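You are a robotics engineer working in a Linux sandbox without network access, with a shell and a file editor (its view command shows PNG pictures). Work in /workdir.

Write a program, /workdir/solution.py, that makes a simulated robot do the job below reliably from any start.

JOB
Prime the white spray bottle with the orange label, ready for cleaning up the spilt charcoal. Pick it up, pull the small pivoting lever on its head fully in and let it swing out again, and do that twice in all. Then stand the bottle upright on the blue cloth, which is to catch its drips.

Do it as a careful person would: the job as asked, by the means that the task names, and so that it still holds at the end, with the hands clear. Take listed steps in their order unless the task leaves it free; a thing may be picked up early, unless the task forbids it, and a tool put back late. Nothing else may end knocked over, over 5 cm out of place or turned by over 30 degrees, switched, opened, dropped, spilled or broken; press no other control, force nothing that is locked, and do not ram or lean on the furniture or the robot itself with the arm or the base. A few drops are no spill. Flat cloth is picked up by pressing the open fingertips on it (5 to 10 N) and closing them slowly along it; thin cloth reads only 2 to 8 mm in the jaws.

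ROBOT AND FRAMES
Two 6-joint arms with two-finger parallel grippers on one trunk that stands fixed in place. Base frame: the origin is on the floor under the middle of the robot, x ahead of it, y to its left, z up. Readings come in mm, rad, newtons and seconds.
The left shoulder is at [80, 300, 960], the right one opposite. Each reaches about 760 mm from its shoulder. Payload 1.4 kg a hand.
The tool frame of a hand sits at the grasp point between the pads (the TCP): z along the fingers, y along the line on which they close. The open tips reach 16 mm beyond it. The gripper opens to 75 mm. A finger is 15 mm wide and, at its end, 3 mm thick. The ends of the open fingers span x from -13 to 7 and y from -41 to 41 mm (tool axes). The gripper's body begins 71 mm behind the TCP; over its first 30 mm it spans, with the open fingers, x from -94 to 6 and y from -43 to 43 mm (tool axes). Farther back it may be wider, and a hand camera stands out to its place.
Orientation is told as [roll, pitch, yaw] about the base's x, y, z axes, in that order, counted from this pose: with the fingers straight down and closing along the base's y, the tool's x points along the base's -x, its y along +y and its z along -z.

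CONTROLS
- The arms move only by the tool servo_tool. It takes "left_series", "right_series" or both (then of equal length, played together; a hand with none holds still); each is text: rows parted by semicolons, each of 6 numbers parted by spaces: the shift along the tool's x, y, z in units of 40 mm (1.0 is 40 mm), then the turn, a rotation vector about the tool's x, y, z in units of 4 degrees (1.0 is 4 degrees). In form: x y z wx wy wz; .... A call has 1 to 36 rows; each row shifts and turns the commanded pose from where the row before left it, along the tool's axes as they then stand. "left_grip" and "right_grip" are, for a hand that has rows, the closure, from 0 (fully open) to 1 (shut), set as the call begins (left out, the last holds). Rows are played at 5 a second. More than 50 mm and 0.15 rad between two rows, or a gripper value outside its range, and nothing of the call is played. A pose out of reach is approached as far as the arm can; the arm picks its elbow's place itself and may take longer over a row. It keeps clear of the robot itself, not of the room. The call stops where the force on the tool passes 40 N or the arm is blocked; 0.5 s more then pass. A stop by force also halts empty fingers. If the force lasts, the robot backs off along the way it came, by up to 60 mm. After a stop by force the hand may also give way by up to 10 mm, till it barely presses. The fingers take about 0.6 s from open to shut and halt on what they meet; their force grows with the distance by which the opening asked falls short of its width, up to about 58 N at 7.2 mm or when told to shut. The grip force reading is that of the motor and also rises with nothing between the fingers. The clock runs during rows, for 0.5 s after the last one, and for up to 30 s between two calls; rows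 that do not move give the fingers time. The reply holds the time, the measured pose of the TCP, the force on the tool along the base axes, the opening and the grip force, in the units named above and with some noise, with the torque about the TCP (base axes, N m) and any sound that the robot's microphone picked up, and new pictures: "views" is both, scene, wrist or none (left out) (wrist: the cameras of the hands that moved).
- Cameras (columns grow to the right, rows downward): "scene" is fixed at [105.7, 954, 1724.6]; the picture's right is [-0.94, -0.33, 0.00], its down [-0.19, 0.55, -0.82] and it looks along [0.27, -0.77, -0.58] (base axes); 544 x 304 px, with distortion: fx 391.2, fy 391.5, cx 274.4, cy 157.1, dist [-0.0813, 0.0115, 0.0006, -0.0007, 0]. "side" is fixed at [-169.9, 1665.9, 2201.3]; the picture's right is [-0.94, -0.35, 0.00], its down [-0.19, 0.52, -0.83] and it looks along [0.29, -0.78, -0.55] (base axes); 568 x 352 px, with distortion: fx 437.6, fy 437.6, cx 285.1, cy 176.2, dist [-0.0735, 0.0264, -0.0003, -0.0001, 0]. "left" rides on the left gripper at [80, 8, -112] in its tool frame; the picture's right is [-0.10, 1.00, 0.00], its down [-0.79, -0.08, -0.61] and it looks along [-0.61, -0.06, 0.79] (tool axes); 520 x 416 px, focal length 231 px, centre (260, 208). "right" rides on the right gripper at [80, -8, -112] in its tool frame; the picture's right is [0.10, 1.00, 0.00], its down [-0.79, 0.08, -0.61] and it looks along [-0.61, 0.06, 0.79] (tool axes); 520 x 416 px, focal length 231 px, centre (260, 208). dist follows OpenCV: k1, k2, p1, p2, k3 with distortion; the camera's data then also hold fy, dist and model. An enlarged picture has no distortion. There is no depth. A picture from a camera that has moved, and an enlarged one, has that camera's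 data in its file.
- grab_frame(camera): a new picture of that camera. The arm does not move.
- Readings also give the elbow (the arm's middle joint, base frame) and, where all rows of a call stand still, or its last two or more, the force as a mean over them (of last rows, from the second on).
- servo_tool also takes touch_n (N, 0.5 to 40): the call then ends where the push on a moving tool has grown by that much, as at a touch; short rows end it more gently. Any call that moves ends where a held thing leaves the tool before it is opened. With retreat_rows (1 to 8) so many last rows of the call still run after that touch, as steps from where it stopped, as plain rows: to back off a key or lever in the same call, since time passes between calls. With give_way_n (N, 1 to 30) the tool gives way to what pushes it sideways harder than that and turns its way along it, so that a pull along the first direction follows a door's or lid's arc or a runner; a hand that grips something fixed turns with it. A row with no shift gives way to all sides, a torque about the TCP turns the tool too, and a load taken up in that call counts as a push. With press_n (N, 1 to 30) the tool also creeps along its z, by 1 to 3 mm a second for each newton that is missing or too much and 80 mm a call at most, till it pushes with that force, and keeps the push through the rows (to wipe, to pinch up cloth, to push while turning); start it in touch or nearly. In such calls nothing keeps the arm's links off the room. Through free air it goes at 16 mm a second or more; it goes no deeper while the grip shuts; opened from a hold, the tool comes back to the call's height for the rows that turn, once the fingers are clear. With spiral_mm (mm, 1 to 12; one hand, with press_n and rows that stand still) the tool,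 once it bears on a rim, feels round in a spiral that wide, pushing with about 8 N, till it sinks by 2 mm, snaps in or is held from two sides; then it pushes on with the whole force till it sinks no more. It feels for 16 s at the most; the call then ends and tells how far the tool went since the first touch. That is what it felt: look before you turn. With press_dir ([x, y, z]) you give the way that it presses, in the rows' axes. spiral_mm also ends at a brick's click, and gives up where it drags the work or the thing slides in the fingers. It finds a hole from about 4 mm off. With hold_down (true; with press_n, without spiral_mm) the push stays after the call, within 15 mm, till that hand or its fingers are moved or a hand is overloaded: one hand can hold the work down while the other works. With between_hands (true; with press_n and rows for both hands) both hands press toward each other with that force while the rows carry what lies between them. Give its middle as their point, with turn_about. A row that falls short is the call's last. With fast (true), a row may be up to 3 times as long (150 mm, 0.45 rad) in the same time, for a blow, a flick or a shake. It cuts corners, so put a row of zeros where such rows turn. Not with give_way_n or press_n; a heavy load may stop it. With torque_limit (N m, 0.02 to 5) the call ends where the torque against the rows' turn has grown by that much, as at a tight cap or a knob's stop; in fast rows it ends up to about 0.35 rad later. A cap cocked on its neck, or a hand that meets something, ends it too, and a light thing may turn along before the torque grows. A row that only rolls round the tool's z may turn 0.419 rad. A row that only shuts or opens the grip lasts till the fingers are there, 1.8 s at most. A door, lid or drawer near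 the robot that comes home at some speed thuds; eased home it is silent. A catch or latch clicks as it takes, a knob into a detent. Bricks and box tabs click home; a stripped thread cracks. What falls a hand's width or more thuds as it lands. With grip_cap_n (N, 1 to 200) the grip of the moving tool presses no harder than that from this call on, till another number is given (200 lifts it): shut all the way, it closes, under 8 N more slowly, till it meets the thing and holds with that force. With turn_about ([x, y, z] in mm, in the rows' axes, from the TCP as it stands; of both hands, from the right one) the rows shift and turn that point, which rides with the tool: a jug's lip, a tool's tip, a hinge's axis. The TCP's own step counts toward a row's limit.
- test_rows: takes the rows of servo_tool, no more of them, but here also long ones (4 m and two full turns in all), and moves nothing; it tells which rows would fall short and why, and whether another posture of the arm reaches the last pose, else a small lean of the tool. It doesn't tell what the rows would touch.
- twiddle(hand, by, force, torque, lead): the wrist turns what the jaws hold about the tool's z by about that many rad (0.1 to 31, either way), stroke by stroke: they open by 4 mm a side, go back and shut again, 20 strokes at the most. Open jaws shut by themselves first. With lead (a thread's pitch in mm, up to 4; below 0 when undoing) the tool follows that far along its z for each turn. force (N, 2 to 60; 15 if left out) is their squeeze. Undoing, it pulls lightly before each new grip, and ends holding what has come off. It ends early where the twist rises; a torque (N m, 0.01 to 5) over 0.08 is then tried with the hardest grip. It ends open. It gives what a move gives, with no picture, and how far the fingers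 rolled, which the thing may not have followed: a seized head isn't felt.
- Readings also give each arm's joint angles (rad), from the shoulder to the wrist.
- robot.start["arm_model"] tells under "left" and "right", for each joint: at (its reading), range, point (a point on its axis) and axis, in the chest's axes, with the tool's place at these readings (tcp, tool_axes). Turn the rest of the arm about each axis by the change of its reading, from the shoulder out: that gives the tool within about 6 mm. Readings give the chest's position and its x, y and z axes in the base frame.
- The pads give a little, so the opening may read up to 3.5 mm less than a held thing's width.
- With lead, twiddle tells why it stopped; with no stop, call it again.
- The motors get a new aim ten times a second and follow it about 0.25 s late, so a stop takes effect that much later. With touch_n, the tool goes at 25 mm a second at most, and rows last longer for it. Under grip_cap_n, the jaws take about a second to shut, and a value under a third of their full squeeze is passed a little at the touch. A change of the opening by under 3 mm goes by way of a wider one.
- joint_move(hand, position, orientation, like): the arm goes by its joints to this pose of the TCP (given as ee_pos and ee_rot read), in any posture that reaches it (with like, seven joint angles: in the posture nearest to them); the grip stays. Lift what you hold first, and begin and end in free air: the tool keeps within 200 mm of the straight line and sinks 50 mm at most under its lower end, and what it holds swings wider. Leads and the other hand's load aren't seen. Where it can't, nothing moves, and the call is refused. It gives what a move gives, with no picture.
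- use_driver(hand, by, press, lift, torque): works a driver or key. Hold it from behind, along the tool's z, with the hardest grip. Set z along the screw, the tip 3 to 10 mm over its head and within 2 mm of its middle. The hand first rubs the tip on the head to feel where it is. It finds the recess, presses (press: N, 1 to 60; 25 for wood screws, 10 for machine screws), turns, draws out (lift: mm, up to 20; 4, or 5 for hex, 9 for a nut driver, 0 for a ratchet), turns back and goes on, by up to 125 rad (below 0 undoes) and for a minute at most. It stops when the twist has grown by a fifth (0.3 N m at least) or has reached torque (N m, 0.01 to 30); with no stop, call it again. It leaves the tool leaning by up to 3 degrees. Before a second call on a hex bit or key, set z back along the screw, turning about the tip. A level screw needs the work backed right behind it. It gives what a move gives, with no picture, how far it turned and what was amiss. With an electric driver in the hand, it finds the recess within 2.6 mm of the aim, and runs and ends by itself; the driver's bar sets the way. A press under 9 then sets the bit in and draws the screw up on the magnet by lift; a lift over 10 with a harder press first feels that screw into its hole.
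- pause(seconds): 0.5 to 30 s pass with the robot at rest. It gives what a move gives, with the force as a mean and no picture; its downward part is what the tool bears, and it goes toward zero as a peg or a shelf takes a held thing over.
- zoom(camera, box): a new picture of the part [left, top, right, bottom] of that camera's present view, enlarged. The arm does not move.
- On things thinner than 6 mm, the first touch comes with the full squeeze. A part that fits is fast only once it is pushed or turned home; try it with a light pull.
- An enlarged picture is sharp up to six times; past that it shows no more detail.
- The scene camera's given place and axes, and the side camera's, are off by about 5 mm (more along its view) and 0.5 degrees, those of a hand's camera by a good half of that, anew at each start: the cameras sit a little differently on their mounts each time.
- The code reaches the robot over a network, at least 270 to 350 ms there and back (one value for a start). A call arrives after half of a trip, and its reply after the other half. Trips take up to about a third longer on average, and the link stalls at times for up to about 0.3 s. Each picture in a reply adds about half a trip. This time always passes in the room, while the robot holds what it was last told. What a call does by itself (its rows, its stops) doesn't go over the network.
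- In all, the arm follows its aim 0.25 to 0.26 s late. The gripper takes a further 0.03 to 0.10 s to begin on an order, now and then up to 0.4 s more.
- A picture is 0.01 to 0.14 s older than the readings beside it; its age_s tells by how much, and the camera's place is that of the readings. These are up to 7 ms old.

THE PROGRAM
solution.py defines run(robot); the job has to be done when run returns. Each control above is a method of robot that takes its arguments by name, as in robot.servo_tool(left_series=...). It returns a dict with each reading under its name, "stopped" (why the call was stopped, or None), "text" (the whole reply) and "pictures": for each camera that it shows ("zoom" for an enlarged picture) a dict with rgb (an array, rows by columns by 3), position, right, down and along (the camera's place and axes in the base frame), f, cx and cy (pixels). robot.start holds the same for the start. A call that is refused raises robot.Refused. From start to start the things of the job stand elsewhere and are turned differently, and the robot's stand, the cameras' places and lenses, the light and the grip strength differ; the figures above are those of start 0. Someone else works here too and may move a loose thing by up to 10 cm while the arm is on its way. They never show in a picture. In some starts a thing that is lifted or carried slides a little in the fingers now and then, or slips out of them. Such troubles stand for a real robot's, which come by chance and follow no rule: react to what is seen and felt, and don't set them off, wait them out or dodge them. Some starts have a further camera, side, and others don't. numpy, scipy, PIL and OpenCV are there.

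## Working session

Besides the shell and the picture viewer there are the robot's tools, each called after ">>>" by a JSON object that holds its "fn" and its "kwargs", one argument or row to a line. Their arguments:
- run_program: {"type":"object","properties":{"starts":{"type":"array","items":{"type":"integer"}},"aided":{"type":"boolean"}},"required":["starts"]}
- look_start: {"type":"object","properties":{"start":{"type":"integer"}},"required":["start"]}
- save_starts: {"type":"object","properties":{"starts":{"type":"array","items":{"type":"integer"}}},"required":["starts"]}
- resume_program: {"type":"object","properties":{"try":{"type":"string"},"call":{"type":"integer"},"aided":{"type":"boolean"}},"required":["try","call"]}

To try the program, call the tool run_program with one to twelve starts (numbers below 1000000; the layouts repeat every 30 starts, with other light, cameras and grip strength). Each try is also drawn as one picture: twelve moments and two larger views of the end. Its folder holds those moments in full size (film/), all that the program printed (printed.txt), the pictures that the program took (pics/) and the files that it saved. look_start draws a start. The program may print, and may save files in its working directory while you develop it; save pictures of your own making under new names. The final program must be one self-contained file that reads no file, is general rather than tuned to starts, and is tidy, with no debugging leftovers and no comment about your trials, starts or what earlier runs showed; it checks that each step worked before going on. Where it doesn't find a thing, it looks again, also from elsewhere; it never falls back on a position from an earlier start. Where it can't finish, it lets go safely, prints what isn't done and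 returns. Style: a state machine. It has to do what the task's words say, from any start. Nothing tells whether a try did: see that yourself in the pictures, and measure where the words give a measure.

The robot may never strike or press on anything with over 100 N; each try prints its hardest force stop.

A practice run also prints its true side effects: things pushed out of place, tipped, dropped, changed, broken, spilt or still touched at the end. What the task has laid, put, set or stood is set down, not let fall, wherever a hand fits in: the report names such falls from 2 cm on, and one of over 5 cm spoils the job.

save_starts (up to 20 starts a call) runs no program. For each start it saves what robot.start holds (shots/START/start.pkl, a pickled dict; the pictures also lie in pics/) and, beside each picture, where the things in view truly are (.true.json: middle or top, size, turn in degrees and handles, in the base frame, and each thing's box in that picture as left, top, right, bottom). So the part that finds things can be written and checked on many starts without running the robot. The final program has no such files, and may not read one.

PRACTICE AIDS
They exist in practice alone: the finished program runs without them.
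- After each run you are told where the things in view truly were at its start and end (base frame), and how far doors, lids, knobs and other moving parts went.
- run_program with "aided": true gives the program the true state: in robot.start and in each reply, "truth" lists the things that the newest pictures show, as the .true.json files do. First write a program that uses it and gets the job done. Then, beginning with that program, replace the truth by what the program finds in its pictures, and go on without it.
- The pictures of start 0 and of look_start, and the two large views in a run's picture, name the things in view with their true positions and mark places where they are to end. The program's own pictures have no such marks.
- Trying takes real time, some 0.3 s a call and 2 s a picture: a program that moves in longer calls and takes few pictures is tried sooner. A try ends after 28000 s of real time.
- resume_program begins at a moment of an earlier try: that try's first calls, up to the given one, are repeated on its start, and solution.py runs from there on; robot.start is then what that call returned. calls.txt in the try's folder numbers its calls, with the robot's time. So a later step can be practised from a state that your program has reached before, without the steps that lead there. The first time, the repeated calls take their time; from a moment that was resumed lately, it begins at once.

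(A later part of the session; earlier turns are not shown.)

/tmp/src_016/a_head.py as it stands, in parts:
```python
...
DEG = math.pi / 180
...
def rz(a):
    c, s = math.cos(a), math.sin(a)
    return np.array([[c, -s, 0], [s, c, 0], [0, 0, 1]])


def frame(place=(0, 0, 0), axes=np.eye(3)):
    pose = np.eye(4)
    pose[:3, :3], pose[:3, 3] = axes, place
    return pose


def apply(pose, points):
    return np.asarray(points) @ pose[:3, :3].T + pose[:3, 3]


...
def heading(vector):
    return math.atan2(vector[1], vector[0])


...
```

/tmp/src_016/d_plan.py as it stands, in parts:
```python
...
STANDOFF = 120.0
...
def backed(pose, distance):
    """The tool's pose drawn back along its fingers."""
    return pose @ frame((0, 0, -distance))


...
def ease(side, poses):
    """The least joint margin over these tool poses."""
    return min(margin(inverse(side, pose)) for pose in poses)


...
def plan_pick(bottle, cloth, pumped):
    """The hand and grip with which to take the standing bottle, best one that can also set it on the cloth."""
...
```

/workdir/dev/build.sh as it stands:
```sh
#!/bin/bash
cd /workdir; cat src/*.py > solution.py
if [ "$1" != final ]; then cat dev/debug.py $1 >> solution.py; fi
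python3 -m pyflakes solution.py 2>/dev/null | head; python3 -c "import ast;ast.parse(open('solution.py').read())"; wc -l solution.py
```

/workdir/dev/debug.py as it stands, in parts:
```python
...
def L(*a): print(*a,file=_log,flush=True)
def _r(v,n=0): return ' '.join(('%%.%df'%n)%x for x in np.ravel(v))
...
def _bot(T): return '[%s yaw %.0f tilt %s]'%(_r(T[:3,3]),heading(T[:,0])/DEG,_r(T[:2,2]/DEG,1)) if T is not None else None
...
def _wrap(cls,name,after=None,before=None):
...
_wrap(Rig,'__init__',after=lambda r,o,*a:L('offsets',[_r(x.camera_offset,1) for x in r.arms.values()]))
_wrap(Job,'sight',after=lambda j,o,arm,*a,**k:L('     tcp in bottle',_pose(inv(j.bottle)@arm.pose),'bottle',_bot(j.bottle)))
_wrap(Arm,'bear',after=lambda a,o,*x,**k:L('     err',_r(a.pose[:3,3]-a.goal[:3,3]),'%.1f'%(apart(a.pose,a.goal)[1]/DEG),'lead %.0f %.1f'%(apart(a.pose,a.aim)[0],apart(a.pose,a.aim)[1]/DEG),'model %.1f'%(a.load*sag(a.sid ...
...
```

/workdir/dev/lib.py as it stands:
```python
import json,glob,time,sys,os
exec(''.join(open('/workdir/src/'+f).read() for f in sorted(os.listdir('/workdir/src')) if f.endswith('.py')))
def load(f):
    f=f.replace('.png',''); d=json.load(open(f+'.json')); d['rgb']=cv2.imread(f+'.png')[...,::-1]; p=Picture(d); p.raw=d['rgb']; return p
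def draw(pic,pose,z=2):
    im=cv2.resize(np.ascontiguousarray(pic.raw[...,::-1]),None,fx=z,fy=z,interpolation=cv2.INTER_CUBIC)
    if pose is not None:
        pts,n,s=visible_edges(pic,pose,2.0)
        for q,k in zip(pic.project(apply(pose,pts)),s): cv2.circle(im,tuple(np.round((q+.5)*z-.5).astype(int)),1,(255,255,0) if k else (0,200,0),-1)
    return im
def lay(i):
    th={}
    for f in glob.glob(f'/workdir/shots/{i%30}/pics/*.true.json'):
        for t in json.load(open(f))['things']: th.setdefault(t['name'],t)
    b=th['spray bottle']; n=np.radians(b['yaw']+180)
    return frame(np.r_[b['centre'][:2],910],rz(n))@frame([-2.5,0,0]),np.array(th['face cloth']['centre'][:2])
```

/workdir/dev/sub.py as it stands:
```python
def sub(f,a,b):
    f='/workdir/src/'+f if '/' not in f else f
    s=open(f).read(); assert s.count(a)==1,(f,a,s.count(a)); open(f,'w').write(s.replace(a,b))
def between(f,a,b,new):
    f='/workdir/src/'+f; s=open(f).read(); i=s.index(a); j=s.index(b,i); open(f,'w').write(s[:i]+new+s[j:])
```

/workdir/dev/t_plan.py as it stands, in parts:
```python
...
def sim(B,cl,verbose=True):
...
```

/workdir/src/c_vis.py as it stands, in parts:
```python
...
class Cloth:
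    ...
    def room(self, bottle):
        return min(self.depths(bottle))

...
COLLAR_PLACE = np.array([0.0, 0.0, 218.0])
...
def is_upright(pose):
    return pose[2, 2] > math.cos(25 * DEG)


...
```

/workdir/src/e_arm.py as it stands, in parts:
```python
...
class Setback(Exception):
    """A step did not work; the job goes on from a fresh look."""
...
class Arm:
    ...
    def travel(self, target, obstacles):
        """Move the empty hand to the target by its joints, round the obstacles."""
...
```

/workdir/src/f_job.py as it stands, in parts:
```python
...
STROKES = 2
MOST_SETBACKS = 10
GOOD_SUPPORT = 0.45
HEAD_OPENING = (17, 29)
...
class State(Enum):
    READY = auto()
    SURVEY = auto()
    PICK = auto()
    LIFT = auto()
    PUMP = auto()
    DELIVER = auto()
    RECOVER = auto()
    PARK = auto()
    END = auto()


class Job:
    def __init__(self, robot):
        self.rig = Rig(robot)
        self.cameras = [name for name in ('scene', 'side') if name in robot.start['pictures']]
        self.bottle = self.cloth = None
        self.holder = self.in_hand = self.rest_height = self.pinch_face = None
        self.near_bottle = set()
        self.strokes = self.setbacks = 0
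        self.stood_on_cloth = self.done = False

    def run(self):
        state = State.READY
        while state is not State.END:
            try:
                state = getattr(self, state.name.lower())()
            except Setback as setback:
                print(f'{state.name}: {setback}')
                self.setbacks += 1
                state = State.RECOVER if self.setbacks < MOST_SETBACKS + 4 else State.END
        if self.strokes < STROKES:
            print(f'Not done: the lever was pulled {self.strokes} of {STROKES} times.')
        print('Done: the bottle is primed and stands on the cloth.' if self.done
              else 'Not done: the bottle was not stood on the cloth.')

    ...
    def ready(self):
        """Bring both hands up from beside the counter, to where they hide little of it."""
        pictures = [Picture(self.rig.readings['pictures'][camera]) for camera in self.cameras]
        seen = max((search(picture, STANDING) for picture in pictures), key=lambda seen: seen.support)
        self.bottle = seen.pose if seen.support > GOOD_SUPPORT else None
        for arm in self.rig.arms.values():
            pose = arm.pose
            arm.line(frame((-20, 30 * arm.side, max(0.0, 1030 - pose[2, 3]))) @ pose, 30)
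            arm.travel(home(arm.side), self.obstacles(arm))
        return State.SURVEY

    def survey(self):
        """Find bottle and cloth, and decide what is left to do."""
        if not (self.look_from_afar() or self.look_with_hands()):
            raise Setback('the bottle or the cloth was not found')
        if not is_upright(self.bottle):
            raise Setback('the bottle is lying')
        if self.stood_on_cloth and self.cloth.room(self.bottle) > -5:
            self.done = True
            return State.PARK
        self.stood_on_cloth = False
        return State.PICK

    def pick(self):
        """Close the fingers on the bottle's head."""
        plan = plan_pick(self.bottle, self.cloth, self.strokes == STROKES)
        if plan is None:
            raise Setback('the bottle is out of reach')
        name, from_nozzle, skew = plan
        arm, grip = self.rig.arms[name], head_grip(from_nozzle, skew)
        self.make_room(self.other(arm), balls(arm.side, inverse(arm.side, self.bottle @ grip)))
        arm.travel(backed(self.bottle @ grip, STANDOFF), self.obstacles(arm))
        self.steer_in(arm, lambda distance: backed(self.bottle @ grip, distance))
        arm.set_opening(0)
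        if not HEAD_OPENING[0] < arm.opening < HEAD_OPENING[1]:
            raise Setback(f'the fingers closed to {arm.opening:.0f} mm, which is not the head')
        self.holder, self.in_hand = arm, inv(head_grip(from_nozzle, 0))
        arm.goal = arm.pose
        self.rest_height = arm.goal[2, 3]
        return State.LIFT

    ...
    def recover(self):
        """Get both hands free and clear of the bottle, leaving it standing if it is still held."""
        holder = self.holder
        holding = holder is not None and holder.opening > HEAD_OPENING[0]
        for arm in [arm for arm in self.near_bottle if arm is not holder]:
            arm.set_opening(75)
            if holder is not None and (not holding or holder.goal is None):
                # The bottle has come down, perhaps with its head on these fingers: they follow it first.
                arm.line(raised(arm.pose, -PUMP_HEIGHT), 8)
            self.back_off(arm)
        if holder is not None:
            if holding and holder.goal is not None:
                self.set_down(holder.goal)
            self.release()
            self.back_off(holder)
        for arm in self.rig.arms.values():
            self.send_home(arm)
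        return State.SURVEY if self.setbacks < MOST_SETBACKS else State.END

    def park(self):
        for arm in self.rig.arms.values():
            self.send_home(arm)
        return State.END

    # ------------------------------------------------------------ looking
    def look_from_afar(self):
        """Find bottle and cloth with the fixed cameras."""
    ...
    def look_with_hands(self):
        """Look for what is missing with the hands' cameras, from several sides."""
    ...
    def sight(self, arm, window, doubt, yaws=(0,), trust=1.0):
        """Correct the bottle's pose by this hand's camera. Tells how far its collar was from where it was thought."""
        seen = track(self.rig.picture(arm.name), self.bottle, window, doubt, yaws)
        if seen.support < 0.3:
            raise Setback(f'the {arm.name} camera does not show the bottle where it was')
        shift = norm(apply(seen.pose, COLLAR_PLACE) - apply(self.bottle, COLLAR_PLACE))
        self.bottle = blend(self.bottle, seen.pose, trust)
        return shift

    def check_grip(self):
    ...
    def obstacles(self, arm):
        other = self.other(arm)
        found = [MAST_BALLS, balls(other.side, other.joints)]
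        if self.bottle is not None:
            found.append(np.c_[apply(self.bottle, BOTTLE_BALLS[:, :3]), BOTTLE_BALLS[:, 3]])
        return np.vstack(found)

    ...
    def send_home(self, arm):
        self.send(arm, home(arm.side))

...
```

```bash
cd /workdir && python3 - <<'EOF'
exec(open('dev/sub.py').read())
F='f_job.py'
sub(F,'MOST_SETBACKS = 10\n','MOST_ROUNDS = 12\n')
sub(F,'    PARK = auto()\n','')
between(F,'        self.strokes = self.setbacks = 0','        if self.strokes < STROKES:\n            print','''        self.strokes = self.rounds = 0
        self.stood_on_cloth = self.done = False

    def run(self):
        state, failed_recoveries = State.READY, 0
        while state is not State.END:
            try:
                state = getattr(self, state.name.lower())()
            except Setback as setback:
                print(f'{state.name}: {setback}')
                failed_recoveries = failed_recoveries + 1 if state is State.RECOVER else 0
                state = State.RECOVER if failed_recoveries < 4 else State.END
''')
between(F,'    def survey(self):','    def pick(self):','''    def survey(self):
        """Find bottle and cloth, and decide what is left to do."""
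        self.rounds += 1
        if self.rounds > MOST_ROUNDS:
            return State.END
        if not (self.look_from_afar() or self.look_with_hands()):
            raise Setback('the bottle or the cloth was not found')
        if not is_upright(self.bottle):
            raise Setback('the bottle is lying')
        self.done = self.stood_on_cloth and self.cloth.room(self.bottle) > 10
        self.stood_on_cloth = False
        return State.END if self.done else State.PICK

''')
sub(F,'''        arm.travel(backed(self.bottle @ grip, STANDOFF), self.obstacles(arm))
''','''        stops = [backed(self.bottle @ grip, STANDOFF + more) for more in (60, 40, 20, 0)]
        arm.travel(next(stop for stop in stops if ease(arm.side, [stop]) > 0.08), self.obstacles(arm))
''')
sub(F,'''        return State.SURVEY if self.setbacks < MOST_SETBACKS else State.END

    def park(self):
        for arm in self.rig.arms.values():
            self.send_home(arm)
        return State.END
''','''        return State.SURVEY
''')
sub(F,'''        if seen.support < 0.3:
            raise Setback(f'the {arm.name} camera does not show the bottle where it was')
        shift = norm(apply(seen.pose, COLLAR_PLACE) - apply(self.bottle, COLLAR_PLACE))
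''','''        shift = norm(apply(seen.pose, COLLAR_PLACE) - apply(self.bottle, COLLAR_PLACE))
        if seen.support < 0.3 or shift > 1.25 * window:
            raise Setback(f'the {arm.name} camera does not show the bottle where it was')
''')
sub('/workdir/dev/debug.py',"_wrap(Job,'sight',","_wrap(Job,'look_from_afar',after=lambda j,o:L('  afar',o,_bot(j.bottle),'room %.0f'%j.cloth.room(j.bottle) if o else ''))\n_wrap(Job,'sight',")
EOF
sed -n '/def look_from_afar/,/def sight/p' src/f_job.py | head -5; cat dev/t_plan.py
```

```text
    def look_from_afar(self):
        """Find bottle and cloth with the fixed cameras."""
        views = {camera: self.rig.picture(camera) for camera in self.cameras}
        self.cloth = find_cloth(views.values()) or self.cloth
        for stances in (STANDING, LYING):
exec(open('/workdir/dev/lib.py').read())
def mk(cl): return Cloth(np.array([cl+[a,b] for a in (-122,122) for b in (-122,122)],np.float32))
d=lambda T:'(%.0f,%.0f,%.0f)'%(T[0,3],T[1,3],heading(T[:,2])/DEG)
def sim(B,cl,verbose=True):
    cloth=mk(cl); pumped=False; o=[]
    for rnd in range(3):
        pk=plan_pick(B,cloth,pumped)
        if not pk: return o+['NOPICK'],False
        name,fn,skew=pk; s=SIDES[name]; H=B@head_grip(fn,skew); ih=inv(head_grip(fn,0))
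        obs=np.vstack([np.c_[apply(B,BOTTLE_BALLS[:,:3]),BOTTLE_BALLS[:,3]],balls(-s,inverse(-s,home(-s))),MAST_BALLS])
        r=plan_route(s,inverse(s,home(s)),inverse(s,backed(H,STANDOFF)),obs)
        L=plan_lift_off(s,H)
        o+=[name[0],int(fn),round(skew/DEG),'rt%s'%(len(r) if r else 'NONE'),'drag%.0f/%.0f'%(norm((L-H)[:2,3]),apart(L,H)[1]/DEG) if L is not None else 'NOLIFT']
        if L is None or r is None: return o,False
        H=L
        if True:
            pp=plan_holding(s,H,ih,cloth,not pumped)
            if not pp: return o+['NOPUMP'],False
            H,face=pp; b=H@ih
            obs=np.vstack([np.c_[apply(b,BOTTLE_BALLS[:,:3]),BOTTLE_BALLS[:,3]],balls(s,inverse(s,H)),MAST_BALLS])
            r=plan_route(-s,inverse(-s,home(-s)),inverse(-s,lever_line(b,face,STANDOFF)),obs)
            o+=['pump',d(H),'%.2f'%ease(-s,[lever_line(b,face,k) for k in (0,STANDOFF)]),'rt%s'%(len(r) if r else 'NONE')]
            if r is None and not pumped: return o,False
            pumped=True
        H=at_height(H,L[2,3]); P=plan_placing(s,H,ih,cloth)
        if P is not None: return o+['place',d(P),'off%.0f'%norm(P[:2,3]-cl),'m%.2f'%margin(inverse(s,P))],True
        P=plan_handover(s,H,ih,cloth)
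        if P is None: return o+['NOHAND'],False
        o+=['hand',d(P)]; B=raised(P,-CARRY_HEIGHT)@ih
    return o+['LOOP'],False
if __name__=='__main__':
  for i in range(30):
    B,cl=lay(i); t=time.time(); o,ok=sim(B,cl); print(i,cl.astype(int),*o,'%.1fs'%(time.time()-t))
```

```bash
cd /workdir && cat > dev/t_plan2.py <<'EOF'
exec(open('/workdir/dev/t_plan.py').read().split("if __name__")[0])
from multiprocessing import Pool
def one(k):
    rng=np.random.default_rng(k); B,cl=lay(k); mode=sys.argv[1]
    while True:
        a=rng.uniform(0,6.28); r=rng.uniform(30,100); dv=r*np.array([np.cos(a),np.sin(a)])
        if mode=='cloth':
            c2=cl+dv; B2=B
            if dv[0]>-65 and np.abs(c2-B[:2,3]).max()>150: break
        else:
            c2=cl; B2=frame(np.r_[B[:2,3]+dv,910],rz(rng.uniform(-1,1)*float(sys.argv[2])*DEG)@B[:3,:3])
            if B2[0,3]>cl[0]-187+45 and (B2[1,3]-cl[1]>-390 or B2[0,3]<cl[0]-100): break
    o,ok=sim(B2,c2); return k,B2[:2,3].round(),round(heading(B2[:,0])/DEG),c2.round(),o,ok
if __name__=='__main__':
    R=Pool(2).map(one,range(90))
    print(sum(r[-1] for r in R),'of',len(R))
    for r in R:
        if not r[-1]: print(*r[:4],*r[4])
EOF
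time python3 dev/t_plan2.py bottle 20; time python3 dev/t_plan2.py cloth
```

```text
87 of 90
3 [ 687. -100.] 86 [522.  78.] NOPICK
34 [ 733. -197.] -15 [622. 178.] NOPICK
51 [ 753. -152.] 19 [522. 128.] NOPICK
88 of 90
5 [ 537. -223.] 6 [701.  46.] r 0 0 rt2 drag0/0 pump (624,-134,50) 0.51 rt2 NOHAND
65 [ 537. -223.] 6 [735. 147.] r 0 0 rt2 drag0/0 NOPUMP
real	0m21.503s
user	0m41.424s
sys	0m0.080s

real	0m25.849s
user	0m50.574s
sys	0m0.077s
```

```bash
cd /workdir && cat > dev/x_moved.py <<'EOF'

_init=Job.__init__
def _i(j,robot):
    _init(j,robot); j.cameras=['scene']; j._moved=False
Job.__init__=_i
_afar=Job.look_from_afar
def _a(j):
    out=_afar(j)
    if out and not j._moved:
        j._moved=True; rng=np.random.default_rng(int(j.bottle[0,3]*100))
        for _ in range(20):
            a=rng.uniform(-1.2,1.2); d=rng.uniform(70,100)*np.array([np.cos(a),np.sin(a),0])
            if plan_pick(frame(d)@j.bottle,j.cloth,False): break
        j.bottle=frame(d)@j.bottle; L('  FAKE MOVE',_r(-d))
    return out
Job.look_from_afar=_a
EOF
dev/build.sh dev/x_moved.py
```

```text
1217 solution.py
```

>>> {"fn": "run_program", "kwargs": {
  "starts": [88],
  "aided": true
}}

```text
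start 88: the program ran to its end; ended at 79 s after 43 calls; force stops 0; side effects: none; picture: runs/021_start88/film.png
truly, at the start (base frame, mm): spray bottle middle [507.0, -63.0, 1045.0], turned 95.0 degrees; spray bottle trigger middle [511.0, -100.0, 1135.0], turned to -0.0 degrees (shut 0.0, open 20.0); face cloth middle [572.0, 178.0, 913.0], its own corners [[441.0, 299.0, 913.0], [449.0, 56.0, 914.0], [695.0, 63.0, 913.0], [687.0, 305.0, 914.0]], 100% lying open; pill box's Monday lid middle [422.0, 546.0, 784.0], turned to -0.0 degrees (shut 0.0, open 125.0); pill box's Tuesday lid middle [448.0, 545.0, 784.0], turned to -0.0 degrees (shut 0.0, open 125.0); pill box's Wednesday lid middle [474.0, 543.0, 784.0], turned to -0.0 degrees (shut 0.0, open 125.0); pill box's Thursday lid middle [500.0, 541.0, 784.0], turned to -0.0 degrees (shut 0.0, open 125.0); pill box middle [500.0, 542.0, 771.0], turned -4.0 degrees; pill box's Friday lid middle [526.0, 539.0, 784.0], turned to -0.0 degrees (shut 0.0, open 125.0); pill box's Saturday lid middle [552.0, 537.0, 784.0], turned to -0.0 degrees (shut 0.0, open 125.0); pill box's Sunday lid middle [578.0, 536.0, 784.0], turned to -0.0 degrees (shut 0.0, open 125.0); top sink unit drawer middle [626.0, 102.0, 779.0], slid to 0.0 (shut 0.0, open 475.0); kitchen scale tare button middle [450.0, 681.0, 779.0], slid to -0.0 (shut 0.0, open 2.0)
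truly, at the end (base frame, mm): spray bottle middle [567.0, 157.0, 1049.0], turned 129.0 degrees; spray bottle trigger middle [589.0, 131.0, 1140.0], turned to -0.0 degrees (shut 0.0, open 20.0); face cloth middle [572.0, 178.0, 913.0], its own corners [[441.0, 299.0, 913.0], [449.0, 56.0, 914.0], [695.0, 63.0, 913.0], [687.0, 305.0, 914.0]], 100% lying open
truly, parts that move: spray bottle trigger turns from 0 (shut) to 20 (open) degrees: -0 at the start, -0 to 20 on the way, -0 at the end; pill box's Monday lid turns from 0 (shut) to 125 (open) degrees: -0 at the start, -0 to -0 on the way, -0 at the end; pill box's Tuesday lid turns from 0 (shut) to 125 (open) degrees: -0 at the start, -0 to -0 on the way, -0 at the end; pill box's Wednesday lid turns from 0 (shut) to 125 (open) degrees: -0 at the start, -0 to -0 on the way, -0 at the end; pill box's Thursday lid turns from 0 (shut) to 125 (open) degrees: -0 at the start, -0 to -0 on the way, -0 at the end; pill box's Friday lid turns from 0 (shut) to 125 (open) degrees: -0 at the start, -0 to -0 on the way, -0 at the end; pill box's Saturday lid turns from 0 (shut) to 125 (open) degrees: -0 at the start, -0 to -0 on the way, -0 at the end; pill box's Sunday lid turns from 0 (shut) to 125 (open) degrees: -0 at the start, -0 to -0 on the way, -0 at the end
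Done: the bottle is primed and stands on the cloth.
```

```bash
cd /workdir && python3 dev/summ2.py 021; grep -h "FAKE\|afar" runs/021*/log.txt
```

```text
021_start88 re su pi MOVED[8, -3, 0] li pu de su
     sup [0.58 0.63] turn 7 lead 12.8 F 17 trig ['20.0@64', '20.0@64'] grips 23.8(3 5 250) 52.4(15 -2 205) 52.7(15 -2 205)
  afar True [503 -77 913 yaw -85 tilt -0.6 0.7] room -166
  FAKE MOVE -76 24 -0
  afar True [564 141 916 yaw -51 tilt -1.1 1.7] room 62
```

>>> {"fn": "run_program", "kwargs": {
  "starts": [89,90,93,97,104],
  "aided": true
}}

```text
start 89: the program ran to its end; ended at 88 s after 50 calls; force stops 0; side effects: none; picture: runs/022_start89/film.png
truly, at the start (base frame, mm): spray bottle middle [606.0, -100.0, 1045.0], turned -145.0 degrees; spray bottle trigger middle [636.0, -79.0, 1135.0], turned to -0.0 degrees (shut 0.0, open 20.0); face cloth middle [572.0, 128.0, 913.0], its own corners [[441.0, 249.0, 913.0], [449.0, 6.0, 914.0], [695.0, 13.0, 913.0], [687.0, 255.0, 914.0]], 100% lying open; pill box's Monday lid middle [422.0, 496.0, 784.0], turned to -0.0 degrees (shut 0.0, open 125.0); pill box's Tuesday lid middle [448.0, 495.0, 784.0], turned to -0.0 degrees (shut 0.0, open 125.0); pill box's Wednesday lid middle [474.0, 493.0, 784.0], turned to -0.0 degrees (shut 0.0, open 125.0); pill box's Thursday lid middle [500.0, 491.0, 784.0], turned to -0.0 degrees (shut 0.0, open 125.0); pill box middle [500.0, 492.0, 771.0], turned -4.0 degrees; pill box's Friday lid middle [526.0, 489.0, 784.0], turned to -0.0 degrees (shut 0.0, open 125.0); pill box's Saturday lid middle [552.0, 487.0, 784.0], turned to -0.0 degrees (shut 0.0, open 125.0); pill box's Sunday lid middle [578.0, 486.0, 784.0], turned to -0.0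 degrees (shut 0.0, open 125.0); top sink unit drawer middle [626.0, 52.0, 779.0], slid to 0.0 (shut 0.0, open 475.0)
truly, at the end (base frame, mm): spray bottle middle [559.0, 128.0, 1048.0], turned -138.0 degrees; spray bottle trigger middle [586.0, 152.0, 1139.0], turned to -0.0 degrees (shut 0.0, open 20.0); face cloth middle [572.0, 128.0, 913.0], its own corners [[441.0, 249.0, 913.0], [449.0, 6.0, 914.0], [695.0, 13.0, 913.0], [687.0, 255.0, 914.0]], 100% lying open; pill box's Monday lid middle [422.0, 496.0, 784.0], turned to -0.0 degrees (shut 0.0, open 125.0); pill box's Tuesday lid middle [448.0, 495.0, 784.0], turned to -0.0 degrees (shut 0.0, open 125.0); pill box's Wednesday lid middle [474.0, 493.0, 784.0], turned to -0.0 degrees (shut 0.0, open 125.0); pill box's Thursday lid middle [500.0, 491.0, 784.0], turned to -0.0 degrees (shut 0.0, open 125.0); pill box's Friday lid middle [526.0, 489.0, 784.0], turned to -0.0 degrees (shut 0.0, open 125.0); pill box middle [500.0, 492.0, 771.0], turned -4.0 degrees
truly, parts that move: spray bottle trigger turns from 0 (shut) to 20 (open) degrees: -0 at the start, -0 to 20 on the way, -0 at the end; pill box's Monday lid turns from 0 (shut) to 125 (open) degrees: -0 at the start, -0 to -0 on the way, -0 at the end; pill box's Tuesday lid turns from 0 (shut) to 125 (open) degrees: -0 at the start, -0 to -0 on the way, -0 at the end; pill box's Wednesday lid turns from 0 (shut) to 125 (open) degrees: -0 at the start, -0 to -0 on the way, -0 at the end; pill box's Thursday lid turns from 0 (shut) to 125 (open) degrees: -0 at the start, -0 to -0 on the way, -0 at the end; pill box's Friday lid turns from 0 (shut) to 125 (open) degrees: -0 at the start, -0 to -0 on the way, -0 at the end; pill box's Saturday lid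 turns from 0 (shut) to 125 (open) degrees: -0 at the start, -0 to -0 on the way, -0 at the end; pill box's Sunday lid turns from 0 (shut) to 125 (open) degrees: -0 at the start, -0 to -0 on the way, -0 at the end
Done: the bottle is primed and stands on the cloth.

start 90: the program ran to its end; ended at 102 s after 65 calls; force stops 0; side effects: none; picture: runs/022_start90/film.png
truly, at the start (base frame, mm): spray bottle middle [583.0, -126.0, 1045.0], turned -152.0 degrees; spray bottle trigger middle [616.0, -109.0, 1135.0], turned to -0.0 degrees (shut 0.0, open 20.0); face cloth middle [572.0, 78.0, 913.0], its own corners [[441.0, 199.0, 913.0], [449.0, -44.0, 914.0], [695.0, -37.0, 913.0], [687.0, 205.0, 914.0]], 100% lying open; pill box's Monday lid middle [422.0, 446.0, 784.0], turned to -0.0 degrees (shut 0.0, open 125.0); pill box's Tuesday lid middle [448.0, 445.0, 784.0], turned to -0.0 degrees (shut 0.0, open 125.0); pill box's Wednesday lid middle [474.0, 443.0, 784.0], turned to -0.0 degrees (shut 0.0, open 125.0); pill box's Thursday lid middle [500.0, 441.0, 784.0], turned to -0.0 degrees (shut 0.0, open 125.0); pill box middle [500.0, 442.0, 771.0], turned -4.0 degrees; pill box's Friday lid middle [526.0, 439.0, 784.0], turned to -0.0 degrees (shut 0.0, open 125.0); pill box's Saturday lid middle [552.0, 437.0, 784.0], turned to -0.0 degrees (shut 0.0, open 125.0); pill box's Sunday lid middle [578.0, 436.0, 784.0], turned to -0.0 degrees (shut 0.0, open 125.0); kitchen scale tare button middle [450.0, 581.0, 779.0], slid to -0.0 (shut 0.0, open 2.0); kitchen scale middle [540.0, 630.0, 769.0], turned -94.0 degrees
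truly, at the end (base frame, mm): spray bottle middle [559.0, 90.0, 1049.0], turned -119.0 degrees; spray bottle trigger middle [574.0, 121.0, 1140.0], turned to -0.0 degrees (shut 0.0, open 20.0); face cloth middle [572.0, 79.0, 913.0], its own corners [[441.0, 199.0, 913.0], [449.0, -43.0, 914.0], [695.0, -37.0, 913.0], [687.0, 205.0, 914.0]], 100% lying open; pill box's Monday lid middle [422.0, 446.0, 784.0], turned to -0.0 degrees (shut 0.0, open 125.0); pill box's Tuesday lid middle [448.0, 445.0, 784.0], turned to -0.0 degrees (shut 0.0, open 125.0); pill box's Wednesday lid middle [474.0, 443.0, 784.0], turned to -0.0 degrees (shut 0.0, open 125.0)
truly, parts that move: spray bottle trigger turns from 0 (shut) to 20 (open) degrees: -0 at the start, -0 to 20 on the way, -0 at the end; pill box's Monday lid turns from 0 (shut) to 125 (open) degrees: -0 at the start, -0 to -0 on the way, -0 at the end; pill box's Tuesday lid turns from 0 (shut) to 125 (open) degrees: -0 at the start, -0 to -0 on the way, -0 at the end; pill box's Wednesday lid turns from 0 (shut) to 125 (open) degrees: -0 at the start, -0 to -0 on the way, -0 at the end; pill box's Thursday lid turns from 0 (shut) to 125 (open) degrees: -0 at the start, -0 to -0 on the way, -0 at the end; pill box's Friday lid turns from 0 (shut) to 125 (open) degrees: -0 at the start, -0 to -0 on the way, -0 at the end; pill box's Saturday lid turns from 0 (shut) to 125 (open) degrees: -0 at the start, -0 to -0 on the way, -0 at the end; pill box's Sunday lid turns from 0 (shut) to 125 (open) degrees: -0 at the start, -0 to -0 on the way, -0 at the end
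PICK: the right camera does not show the bottle where it was
Done: the bottle is primed and stands on the cloth.

start 93: the program ran to its end; ended at 539 s after 283 calls; force stops 0; side effects: none; picture: runs/022_start93/film.png
truly, at the start (base frame, mm): spray bottle middle [648.0, -121.0, 1045.0], turned -106.0 degrees; spray bottle trigger middle [658.0, -85.0, 1135.0], turned to -0.0 degrees (shut 0.0, open 20.0); face cloth middle [522.0, 78.0, 913.0], its own corners [[391.0, 199.0, 913.0], [399.0, -44.0, 914.0], [645.0, -37.0, 913.0], [637.0, 205.0, 914.0]], 100% lying open; pill box's Monday lid middle [372.0, 446.0, 784.0], turned to -0.0 degrees (shut 0.0, open 125.0); pill box's Tuesday lid middle [398.0, 445.0, 784.0], turned to -0.0 degrees (shut 0.0, open 125.0); pill box's Wednesday lid middle [424.0, 443.0, 784.0], turned to -0.0 degrees (shut 0.0, open 125.0); pill box's Thursday lid middle [450.0, 441.0, 784.0], turned to -0.0 degrees (shut 0.0, open 125.0); pill box's Friday lid middle [476.0, 439.0, 784.0], turned to -0.0 degrees (shut 0.0, open 125.0); pill box middle [450.0, 442.0, 771.0], turned -4.0 degrees; pill box's Saturday lid middle [502.0, 437.0, 784.0], turned to -0.0 degrees (shut 0.0, open 125.0); pill box's Sunday lid middle [528.0, 436.0, 784.0], turned to -0.0 degrees (shut 0.0, open 125.0); kitchen scale tare button middle [400.0, 581.0, 779.0], slid to -0.0 (shut 0.0, open 2.0)
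truly, at the end (base frame, mm): spray bottle middle [526.0, 51.0, 1048.0], turned -110.0 degrees; spray bottle trigger middle [538.0, 85.0, 1139.0], turned to -0.0 degrees (shut 0.0, open 20.0); face cloth middle [525.0, 80.0, 913.0], its own corners [[390.0, 197.0, 913.0], [406.0, -46.0, 914.0], [651.0, -32.0, 913.0], [635.0, 210.0, 914.0]], 100% lying open; pill box's Monday lid middle [372.0, 446.0, 784.0], turned to -0.0 degrees (shut 0.0, open 125.0); pill box's Tuesday lid middle [398.0, 445.0, 784.0], turned to -0.0 degrees (shut 0.0, open 125.0); pill box's Wednesday lid middle [424.0, 443.0, 784.0], turned to -0.0 degrees (shut 0.0, open 125.0); pill box's Thursday lid middle [450.0, 441.0, 784.0], turned to -0.0 degrees (shut 0.0, open 125.0); pill box's Friday lid middle [476.0, 439.0, 784.0], turned to -0.0 degrees (shut 0.0, open 125.0); pill box middle [450.0, 442.0, 771.0], turned -4.0 degrees; pill box's Saturday lid middle [502.0, 437.0, 784.0], turned to -0.0 degrees (shut 0.0, open 125.0); pill box's Sunday lid middle [528.0, 436.0, 784.0], turned to -0.0 degrees (shut 0.0, open 125.0)
truly, parts that move: spray bottle trigger turns from 0 (shut) to 20 (open) degrees: -0 at the start, -0 to -0 on the way, -0 at the end; pill box's Monday lid turns from 0 (shut) to 125 (open) degrees: -0 at the start, -0 to -0 on the way, -0 at the end; pill box's Tuesday lid turns from 0 (shut) to 125 (open) degrees: -0 at the start, -0 to -0 on the way, -0 at the end; pill box's Wednesday lid turns from 0 (shut) to 125 (open) degrees: -0 at the start, -0 to -0 on the way, -0 at the end; pill box's Thursday lid turns from 0 (shut) to 125 (open) degrees: -0 at the start, -0 to -0 on the way, -0 at the end; pill box's Friday lid turns from 0 (shut) to 125 (open) degrees: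 -0 at the start, -0 to -0 on the way, -0 at the end; pill box's Saturday lid turns from 0 (shut) to 125 (open) degrees: -0 at the start, -0 to -0 on the way, -0 at the end; pill box's Sunday lid turns from 0 (shut) to 125 (open) degrees: -0 at the start, -0 to -0 on the way, -0 at the end
PICK: the right camera does not show the bottle where it was
PUMP: the left camera does not show the bottle where it was
PUMP: the left camera does not show the bottle where it was
PUMP: the left camera does not show the bottle where it was
PUMP: the left camera does not show the bottle where it was
PUMP: the left camera does not show the bottle where it was
PUMP: the left camera does not show the bottle where it was
PUMP: the left camera does not show the bottle where it was
PUMP: the left camera does not show the bottle where it was
PUMP: the left camera does not show the bottle where it was
PUMP: the left camera does not show the bottle where it was
PUMP: the left camera does not show the bottle where it was
Not done: the lever was pulled 0 of 2 times.
Not done: the bottle was not stood on the cloth.

start 97: the program ran to its end; ended at 91 s after 55 calls; force stops 0; side effects: none; picture: runs/022_start97/film.png
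truly, at the start (base frame, mm): spray bottle middle [613.0, -88.0, 1045.0], turned -144.0 degrees; spray bottle trigger middle [643.0, -66.0, 1135.0], turned to -0.0 degrees (shut 0.0, open 20.0); face cloth middle [572.0, 128.0, 913.0], its own corners [[441.0, 249.0, 913.0], [449.0, 6.0, 914.0], [695.0, 13.0, 913.0], [687.0, 255.0, 914.0]], 100% lying open; pill box's Monday lid middle [422.0, 496.0, 784.0], turned to -0.0 degrees (shut 0.0, open 125.0); pill box's Tuesday lid middle [448.0, 495.0, 784.0], turned to -0.0 degrees (shut 0.0, open 125.0); pill box's Wednesday lid middle [474.0, 493.0, 784.0], turned to -0.0 degrees (shut 0.0, open 125.0); pill box's Thursday lid middle [500.0, 491.0, 784.0], turned to -0.0 degrees (shut 0.0, open 125.0); pill box middle [500.0, 492.0, 771.0], turned -4.0 degrees; pill box's Friday lid middle [526.0, 489.0, 784.0], turned to -0.0 degrees (shut 0.0, open 125.0); pill box's Saturday lid middle [552.0, 487.0, 784.0], turned to -0.0 degrees (shut 0.0, open 125.0); pill box's Sunday lid middle [578.0, 486.0, 784.0], turned to -0.0 degrees (shut 0.0, open 125.0); top sink unit drawer middle [626.0, 52.0, 779.0], slid to 0.0 (shut 0.0, open 475.0)
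truly, at the end (base frame, mm): spray bottle middle [568.0, 120.0, 1048.0], turned -131.0 degrees; spray bottle trigger middle [591.0, 148.0, 1139.0], turned to -0.0 degrees (shut 0.0, open 20.0); face cloth middle [572.0, 128.0, 913.0], its own corners [[441.0, 249.0, 913.0], [449.0, 6.0, 914.0], [695.0, 13.0, 913.0], [687.0, 255.0, 914.0]], 100% lying open; pill box's Monday lid middle [422.0, 496.0, 784.0], turned to -0.0 degrees (shut 0.0, open 125.0); pill box's Tuesday lid middle [448.0, 495.0, 784.0], turned to -0.0 degrees (shut 0.0, open 125.0); pill box's Wednesday lid middle [474.0, 493.0, 784.0], turned to -0.0 degrees (shut 0.0, open 125.0)
truly, parts that move: spray bottle trigger turns from 0 (shut) to 20 (open) degrees: -0 at the start, -0 to 20 on the way, -0 at the end; pill box's Monday lid turns from 0 (shut) to 125 (open) degrees: -0 at the start, -0 to -0 on the way, -0 at the end; pill box's Tuesday lid turns from 0 (shut) to 125 (open) degrees: -0 at the start, -0 to -0 on the way, -0 at the end; pill box's Wednesday lid turns from 0 (shut) to 125 (open) degrees: -0 at the start, -0 to -0 on the way, -0 at the end; pill box's Thursday lid turns from 0 (shut) to 125 (open) degrees: -0 at the start, -0 to -0 on the way, -0 at the end; pill box's Friday lid turns from 0 (shut) to 125 (open) degrees: -0 at the start, -0 to -0 on the way, -0 at the end; pill box's Saturday lid turns from 0 (shut) to 125 (open) degrees: -0 at the start, -0 to -0 on the way, -0 at the end; pill box's Sunday lid turns from 0 (shut) to 125 (open) degrees: -0 at the start, -0 to -0 on the way, -0 at the end
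PICK: the right camera does not show the bottle where it was
Done: the bottle is primed and stands on the cloth.

start 104: the program ran to its end; ended at 97 s after 63 calls; force stops 0; side effects: none; picture: runs/022_start104/film.png
truly, at the start (base frame, mm): spray bottle middle [640.0, -114.0, 1045.0], turned -1.0 degrees; spray bottle trigger middle [603.0, -113.0, 1135.0], turned to -0.0 degrees (shut 0.0, open 20.0); face cloth middle [522.0, 128.0, 913.0], its own corners [[391.0, 249.0, 913.0], [399.0, 6.0, 914.0], [645.0, 13.0, 913.0], [637.0, 255.0, 914.0]], 100% lying open; pill box's Monday lid middle [372.0, 496.0, 784.0], turned to -0.0 degrees (shut 0.0, open 125.0); pill box's Tuesday lid middle [398.0, 495.0, 784.0], turned to -0.0 degrees (shut 0.0, open 125.0); pill box's Wednesday lid middle [424.0, 493.0, 784.0], turned to -0.0 degrees (shut 0.0, open 125.0); pill box's Thursday lid middle [450.0, 491.0, 784.0], turned to -0.0 degrees (shut 0.0, open 125.0); pill box's Friday lid middle [476.0, 489.0, 784.0], turned to -0.0 degrees (shut 0.0, open 125.0); pill box middle [450.0, 492.0, 771.0], turned -4.0 degrees; pill box's Saturday lid middle [502.0, 487.0, 784.0], turned to -0.0 degrees (shut 0.0, open 125.0); pill box's Sunday lid middle [528.0, 486.0, 784.0], turned to -0.0 degrees (shut 0.0, open 125.0); kitchen scale tare button middle [400.0, 631.0, 779.0], slid to -0.0 (shut 0.0, open 2.0); top sink unit drawer middle [576.0, 52.0, 779.0], slid to 0.0 (shut 0.0, open 475.0)
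truly, at the end (base frame, mm): spray bottle middle [514.0, 117.0, 1048.0], turned 61.0 degrees; spray bottle trigger middle [497.0, 85.0, 1139.0], turned to -0.0 degrees (shut 0.0, open 20.0); face cloth middle [522.0, 129.0, 913.0], its own corners [[391.0, 249.0, 913.0], [399.0, 7.0, 914.0], [645.0, 13.0, 913.0], [637.0, 255.0, 914.0]], 100% lying open; pill box's Monday lid middle [372.0, 496.0, 784.0], turned to -0.0 degrees (shut 0.0, open 125.0); pill box's Tuesday lid middle [398.0, 495.0, 784.0], turned to -0.0 degrees (shut 0.0, open 125.0); pill box's Wednesday lid middle [424.0, 493.0, 784.0], turned to -0.0 degrees (shut 0.0, open 125.0); pill box's Thursday lid middle [450.0, 491.0, 784.0], turned to -0.0 degrees (shut 0.0, open 125.0); pill box's Friday lid middle [476.0, 489.0, 784.0], turned to -0.0 degrees (shut 0.0, open 125.0); pill box middle [450.0, 492.0, 771.0], turned -4.0 degrees; pill box's Saturday lid middle [502.0, 487.0, 784.0], turned to -0.0 degrees (shut 0.0, open 125.0); pill box's Sunday lid middle [528.0, 486.0, 784.0], turned to -0.0 degrees (shut 0.0, open 125.0)
truly, parts that move: spray bottle trigger turns from 0 (shut) to 20 (open) degrees: -0 at the start, -0 to 20 on the way, -0 at the end; pill box's Monday lid turns from 0 (shut) to 125 (open) degrees: -0 at the start, -0 to -0 on the way, -0 at the end; pill box's Tuesday lid turns from 0 (shut) to 125 (open) degrees: -0 at the start, -0 to -0 on the way, -0 at the end; pill box's Wednesday lid turns from 0 (shut) to 125 (open) degrees: -0 at the start, -0 to -0 on the way, -0 at the end; pill box's Thursday lid turns from 0 (shut) to 125 (open) degrees: -0 at the start, -0 to -0 on the way, -0 at the end; pill box's Friday lid turns from 0 (shut) to 125 (open) degrees: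 -0 at the start, -0 to -0 on the way, -0 at the end; pill box's Saturday lid turns from 0 (shut) to 125 (open) degrees: -0 at the start, -0 to -0 on the way, -0 at the end; pill box's Sunday lid turns from 0 (shut) to 125 (open) degrees: -0 at the start, -0 to -0 on the way, -0 at the end
PICK: the right camera does not show the bottle where it was
Done: the bottle is primed and stands on the cloth.
```

```bash
cd /workdir && python3 dev/summ2.py 022; grep -h "FAKE\|afar" runs/022*/log.txt
```

```text
022_start89 re su pi li pu de su
     sup [0.31 0.5 ] turn 8 lead 12.6 F 18 trig ['20.0@66', '20.0@66'] grips 23.9(6 0 250) 52.0(18 3 206) 51.7(18 3 206)
022_start90 re su pi <the right camera does not show the bottle where it was> REC su pi li pu de su
     sup [0.41 0.44] turn 5 lead 12.6 F 16 trig ['20.0@64', '20.0@64'] grips 24.0(7 -0 249) 49.7(17 0 204) 49.5(17 0 204)
022_start93 re su pi <the right camera does not show the bottle where it was> REC su pi li pu <the left camera does not show the bottle where it was> REC MOVED[4, 3, -44] su pi li pu <the left camera does not show the bottle where it was> REC MOVED[6, 3, -60] su pi li pu <the left camera does not show the bottle where it was> REC MOVED[6, 3, -65] su pi li pu <the left camera does not show the bottle where it was> REC MOVED[3, 2, -64] su pi li pu <the left camera does not show the bottle where it was> REC MOVED[3, 2, -61] su pi li pu <the left camera does not show the bottle where it was> REC MOVED[3, 2, -65] su pi li pu <the left camera does not show the bottle where it was> REC MOVED[3, 1, -63] su pi li pu <the left camera does not show the bottle where it was> REC MOVED[7, 1, -69] su pi li pu <the left camera does not show the bottle where it was> REC MOVED[3, 2, -66] su pi li pu <the left camera does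 not show the bottle where it was> REC MOVED[3, 1, -60] su pi li pu <the left camera does not show the bottle where it was> REC MOVED[2, 1, -65] su
     sup [0.04 0.1 ] turn 26 lead 13.9 F 25 trig [] grips 23.9(6 -3 251) 23.9(5 2 250) 23.9(6 2 250) 24.0(6 1 251) 23.9(5 1 251) 24.2(7 1 250) 24.0(7 2 252) 24.1(5 -0 251) 24.0(5 -1 249) 24.0(6 -1 253) 24.0(6 0 250)
022_start97 re su pi <the right camera does not show the bottle where it was> REC su pi li pu de su
     sup [0.27 0.56] turn 22 lead 12.8 F 18 trig ['20.0@64', '20.0@63'] grips 24.1(7 -0 253) 52.1(15 2 206) 52.5(15 2 206)
022_start104 re su pi <the right camera does not show the bottle where it was> REC su pi li pu de su
     sup [0.61 0.62] turn 7 lead 12.4 F 18 trig ['20.0@61', '20.0@61'] grips 24.1(2 0 251) 50.1(16 -2 203) 49.4(16 -2 203)
  afar True [632 -123 919 yaw 179 tilt 0.6 1.3] room -149
  FAKE MOVE -39 -87 -0
  afar True [632 -123 919 yaw 179 tilt 0.6 1.3] room -149
  afar True [509 112 921 yaw -119 tilt 0.1 0.7] room 80
  afar True [605 -106 905 yaw 34 tilt -0.4 0.9] room -148
  FAKE MOVE -70 51 -0
  afar True [559 123 909 yaw 42 tilt -0.5 0.5] room 72
  afar True [577 -115 904 yaw 28 tilt -0.2 -0.3] room -120
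  FAKE MOVE -87 -47 -0
  afar True [577 -115 904 yaw 28 tilt -0.2 -0.3] room -120
  afar True [558 100 909 yaw 61 tilt -1.9 -1.0] room 73
  afar True [645 -130 912 yaw 74 tilt -0.2 0.3] room -134
  FAKE MOVE -40 82 -0
  afar True [645 -130 913 yaw 74 tilt -0.2 0.3] room -133
  afar True [556 -62 914 yaw 61 tilt -1.2 -0.4] room -58
  afar True [533 22 914 yaw 70 tilt 0.2 0.6] room 23
  afar True [528 40 918 yaw 71 tilt -0.4 0.2] room 44
  afar True [525 38 918 yaw 70 tilt -0.5 0.1] room 42
  afar True [526 39 917 yaw 70 tilt 0.1 0.4] room 44
  afar True [524 41 918 yaw 70 tilt 0.1 -0.1] room 45
  afar True [523 42 917 yaw 70 tilt 0.0 0.4] room 46
  afar True [524 47 918 yaw 71 tilt -0.1 0.3] room 51
  afar True [522 44 918 yaw 71 tilt 0.1 -0.0] room 48
  afar True [523 43 917 yaw 70 tilt 0.1 -0.2] room 48
  afar True [608 -97 911 yaw 35 tilt -0.6 0.3] room -131
  FAKE MOVE -66 57 -0
  afar True [608 -97 911 yaw 35 tilt -0.6 0.3] room -131
  afar True [567 111 913 yaw 48 tilt -1.3 -0.0] room 73
```

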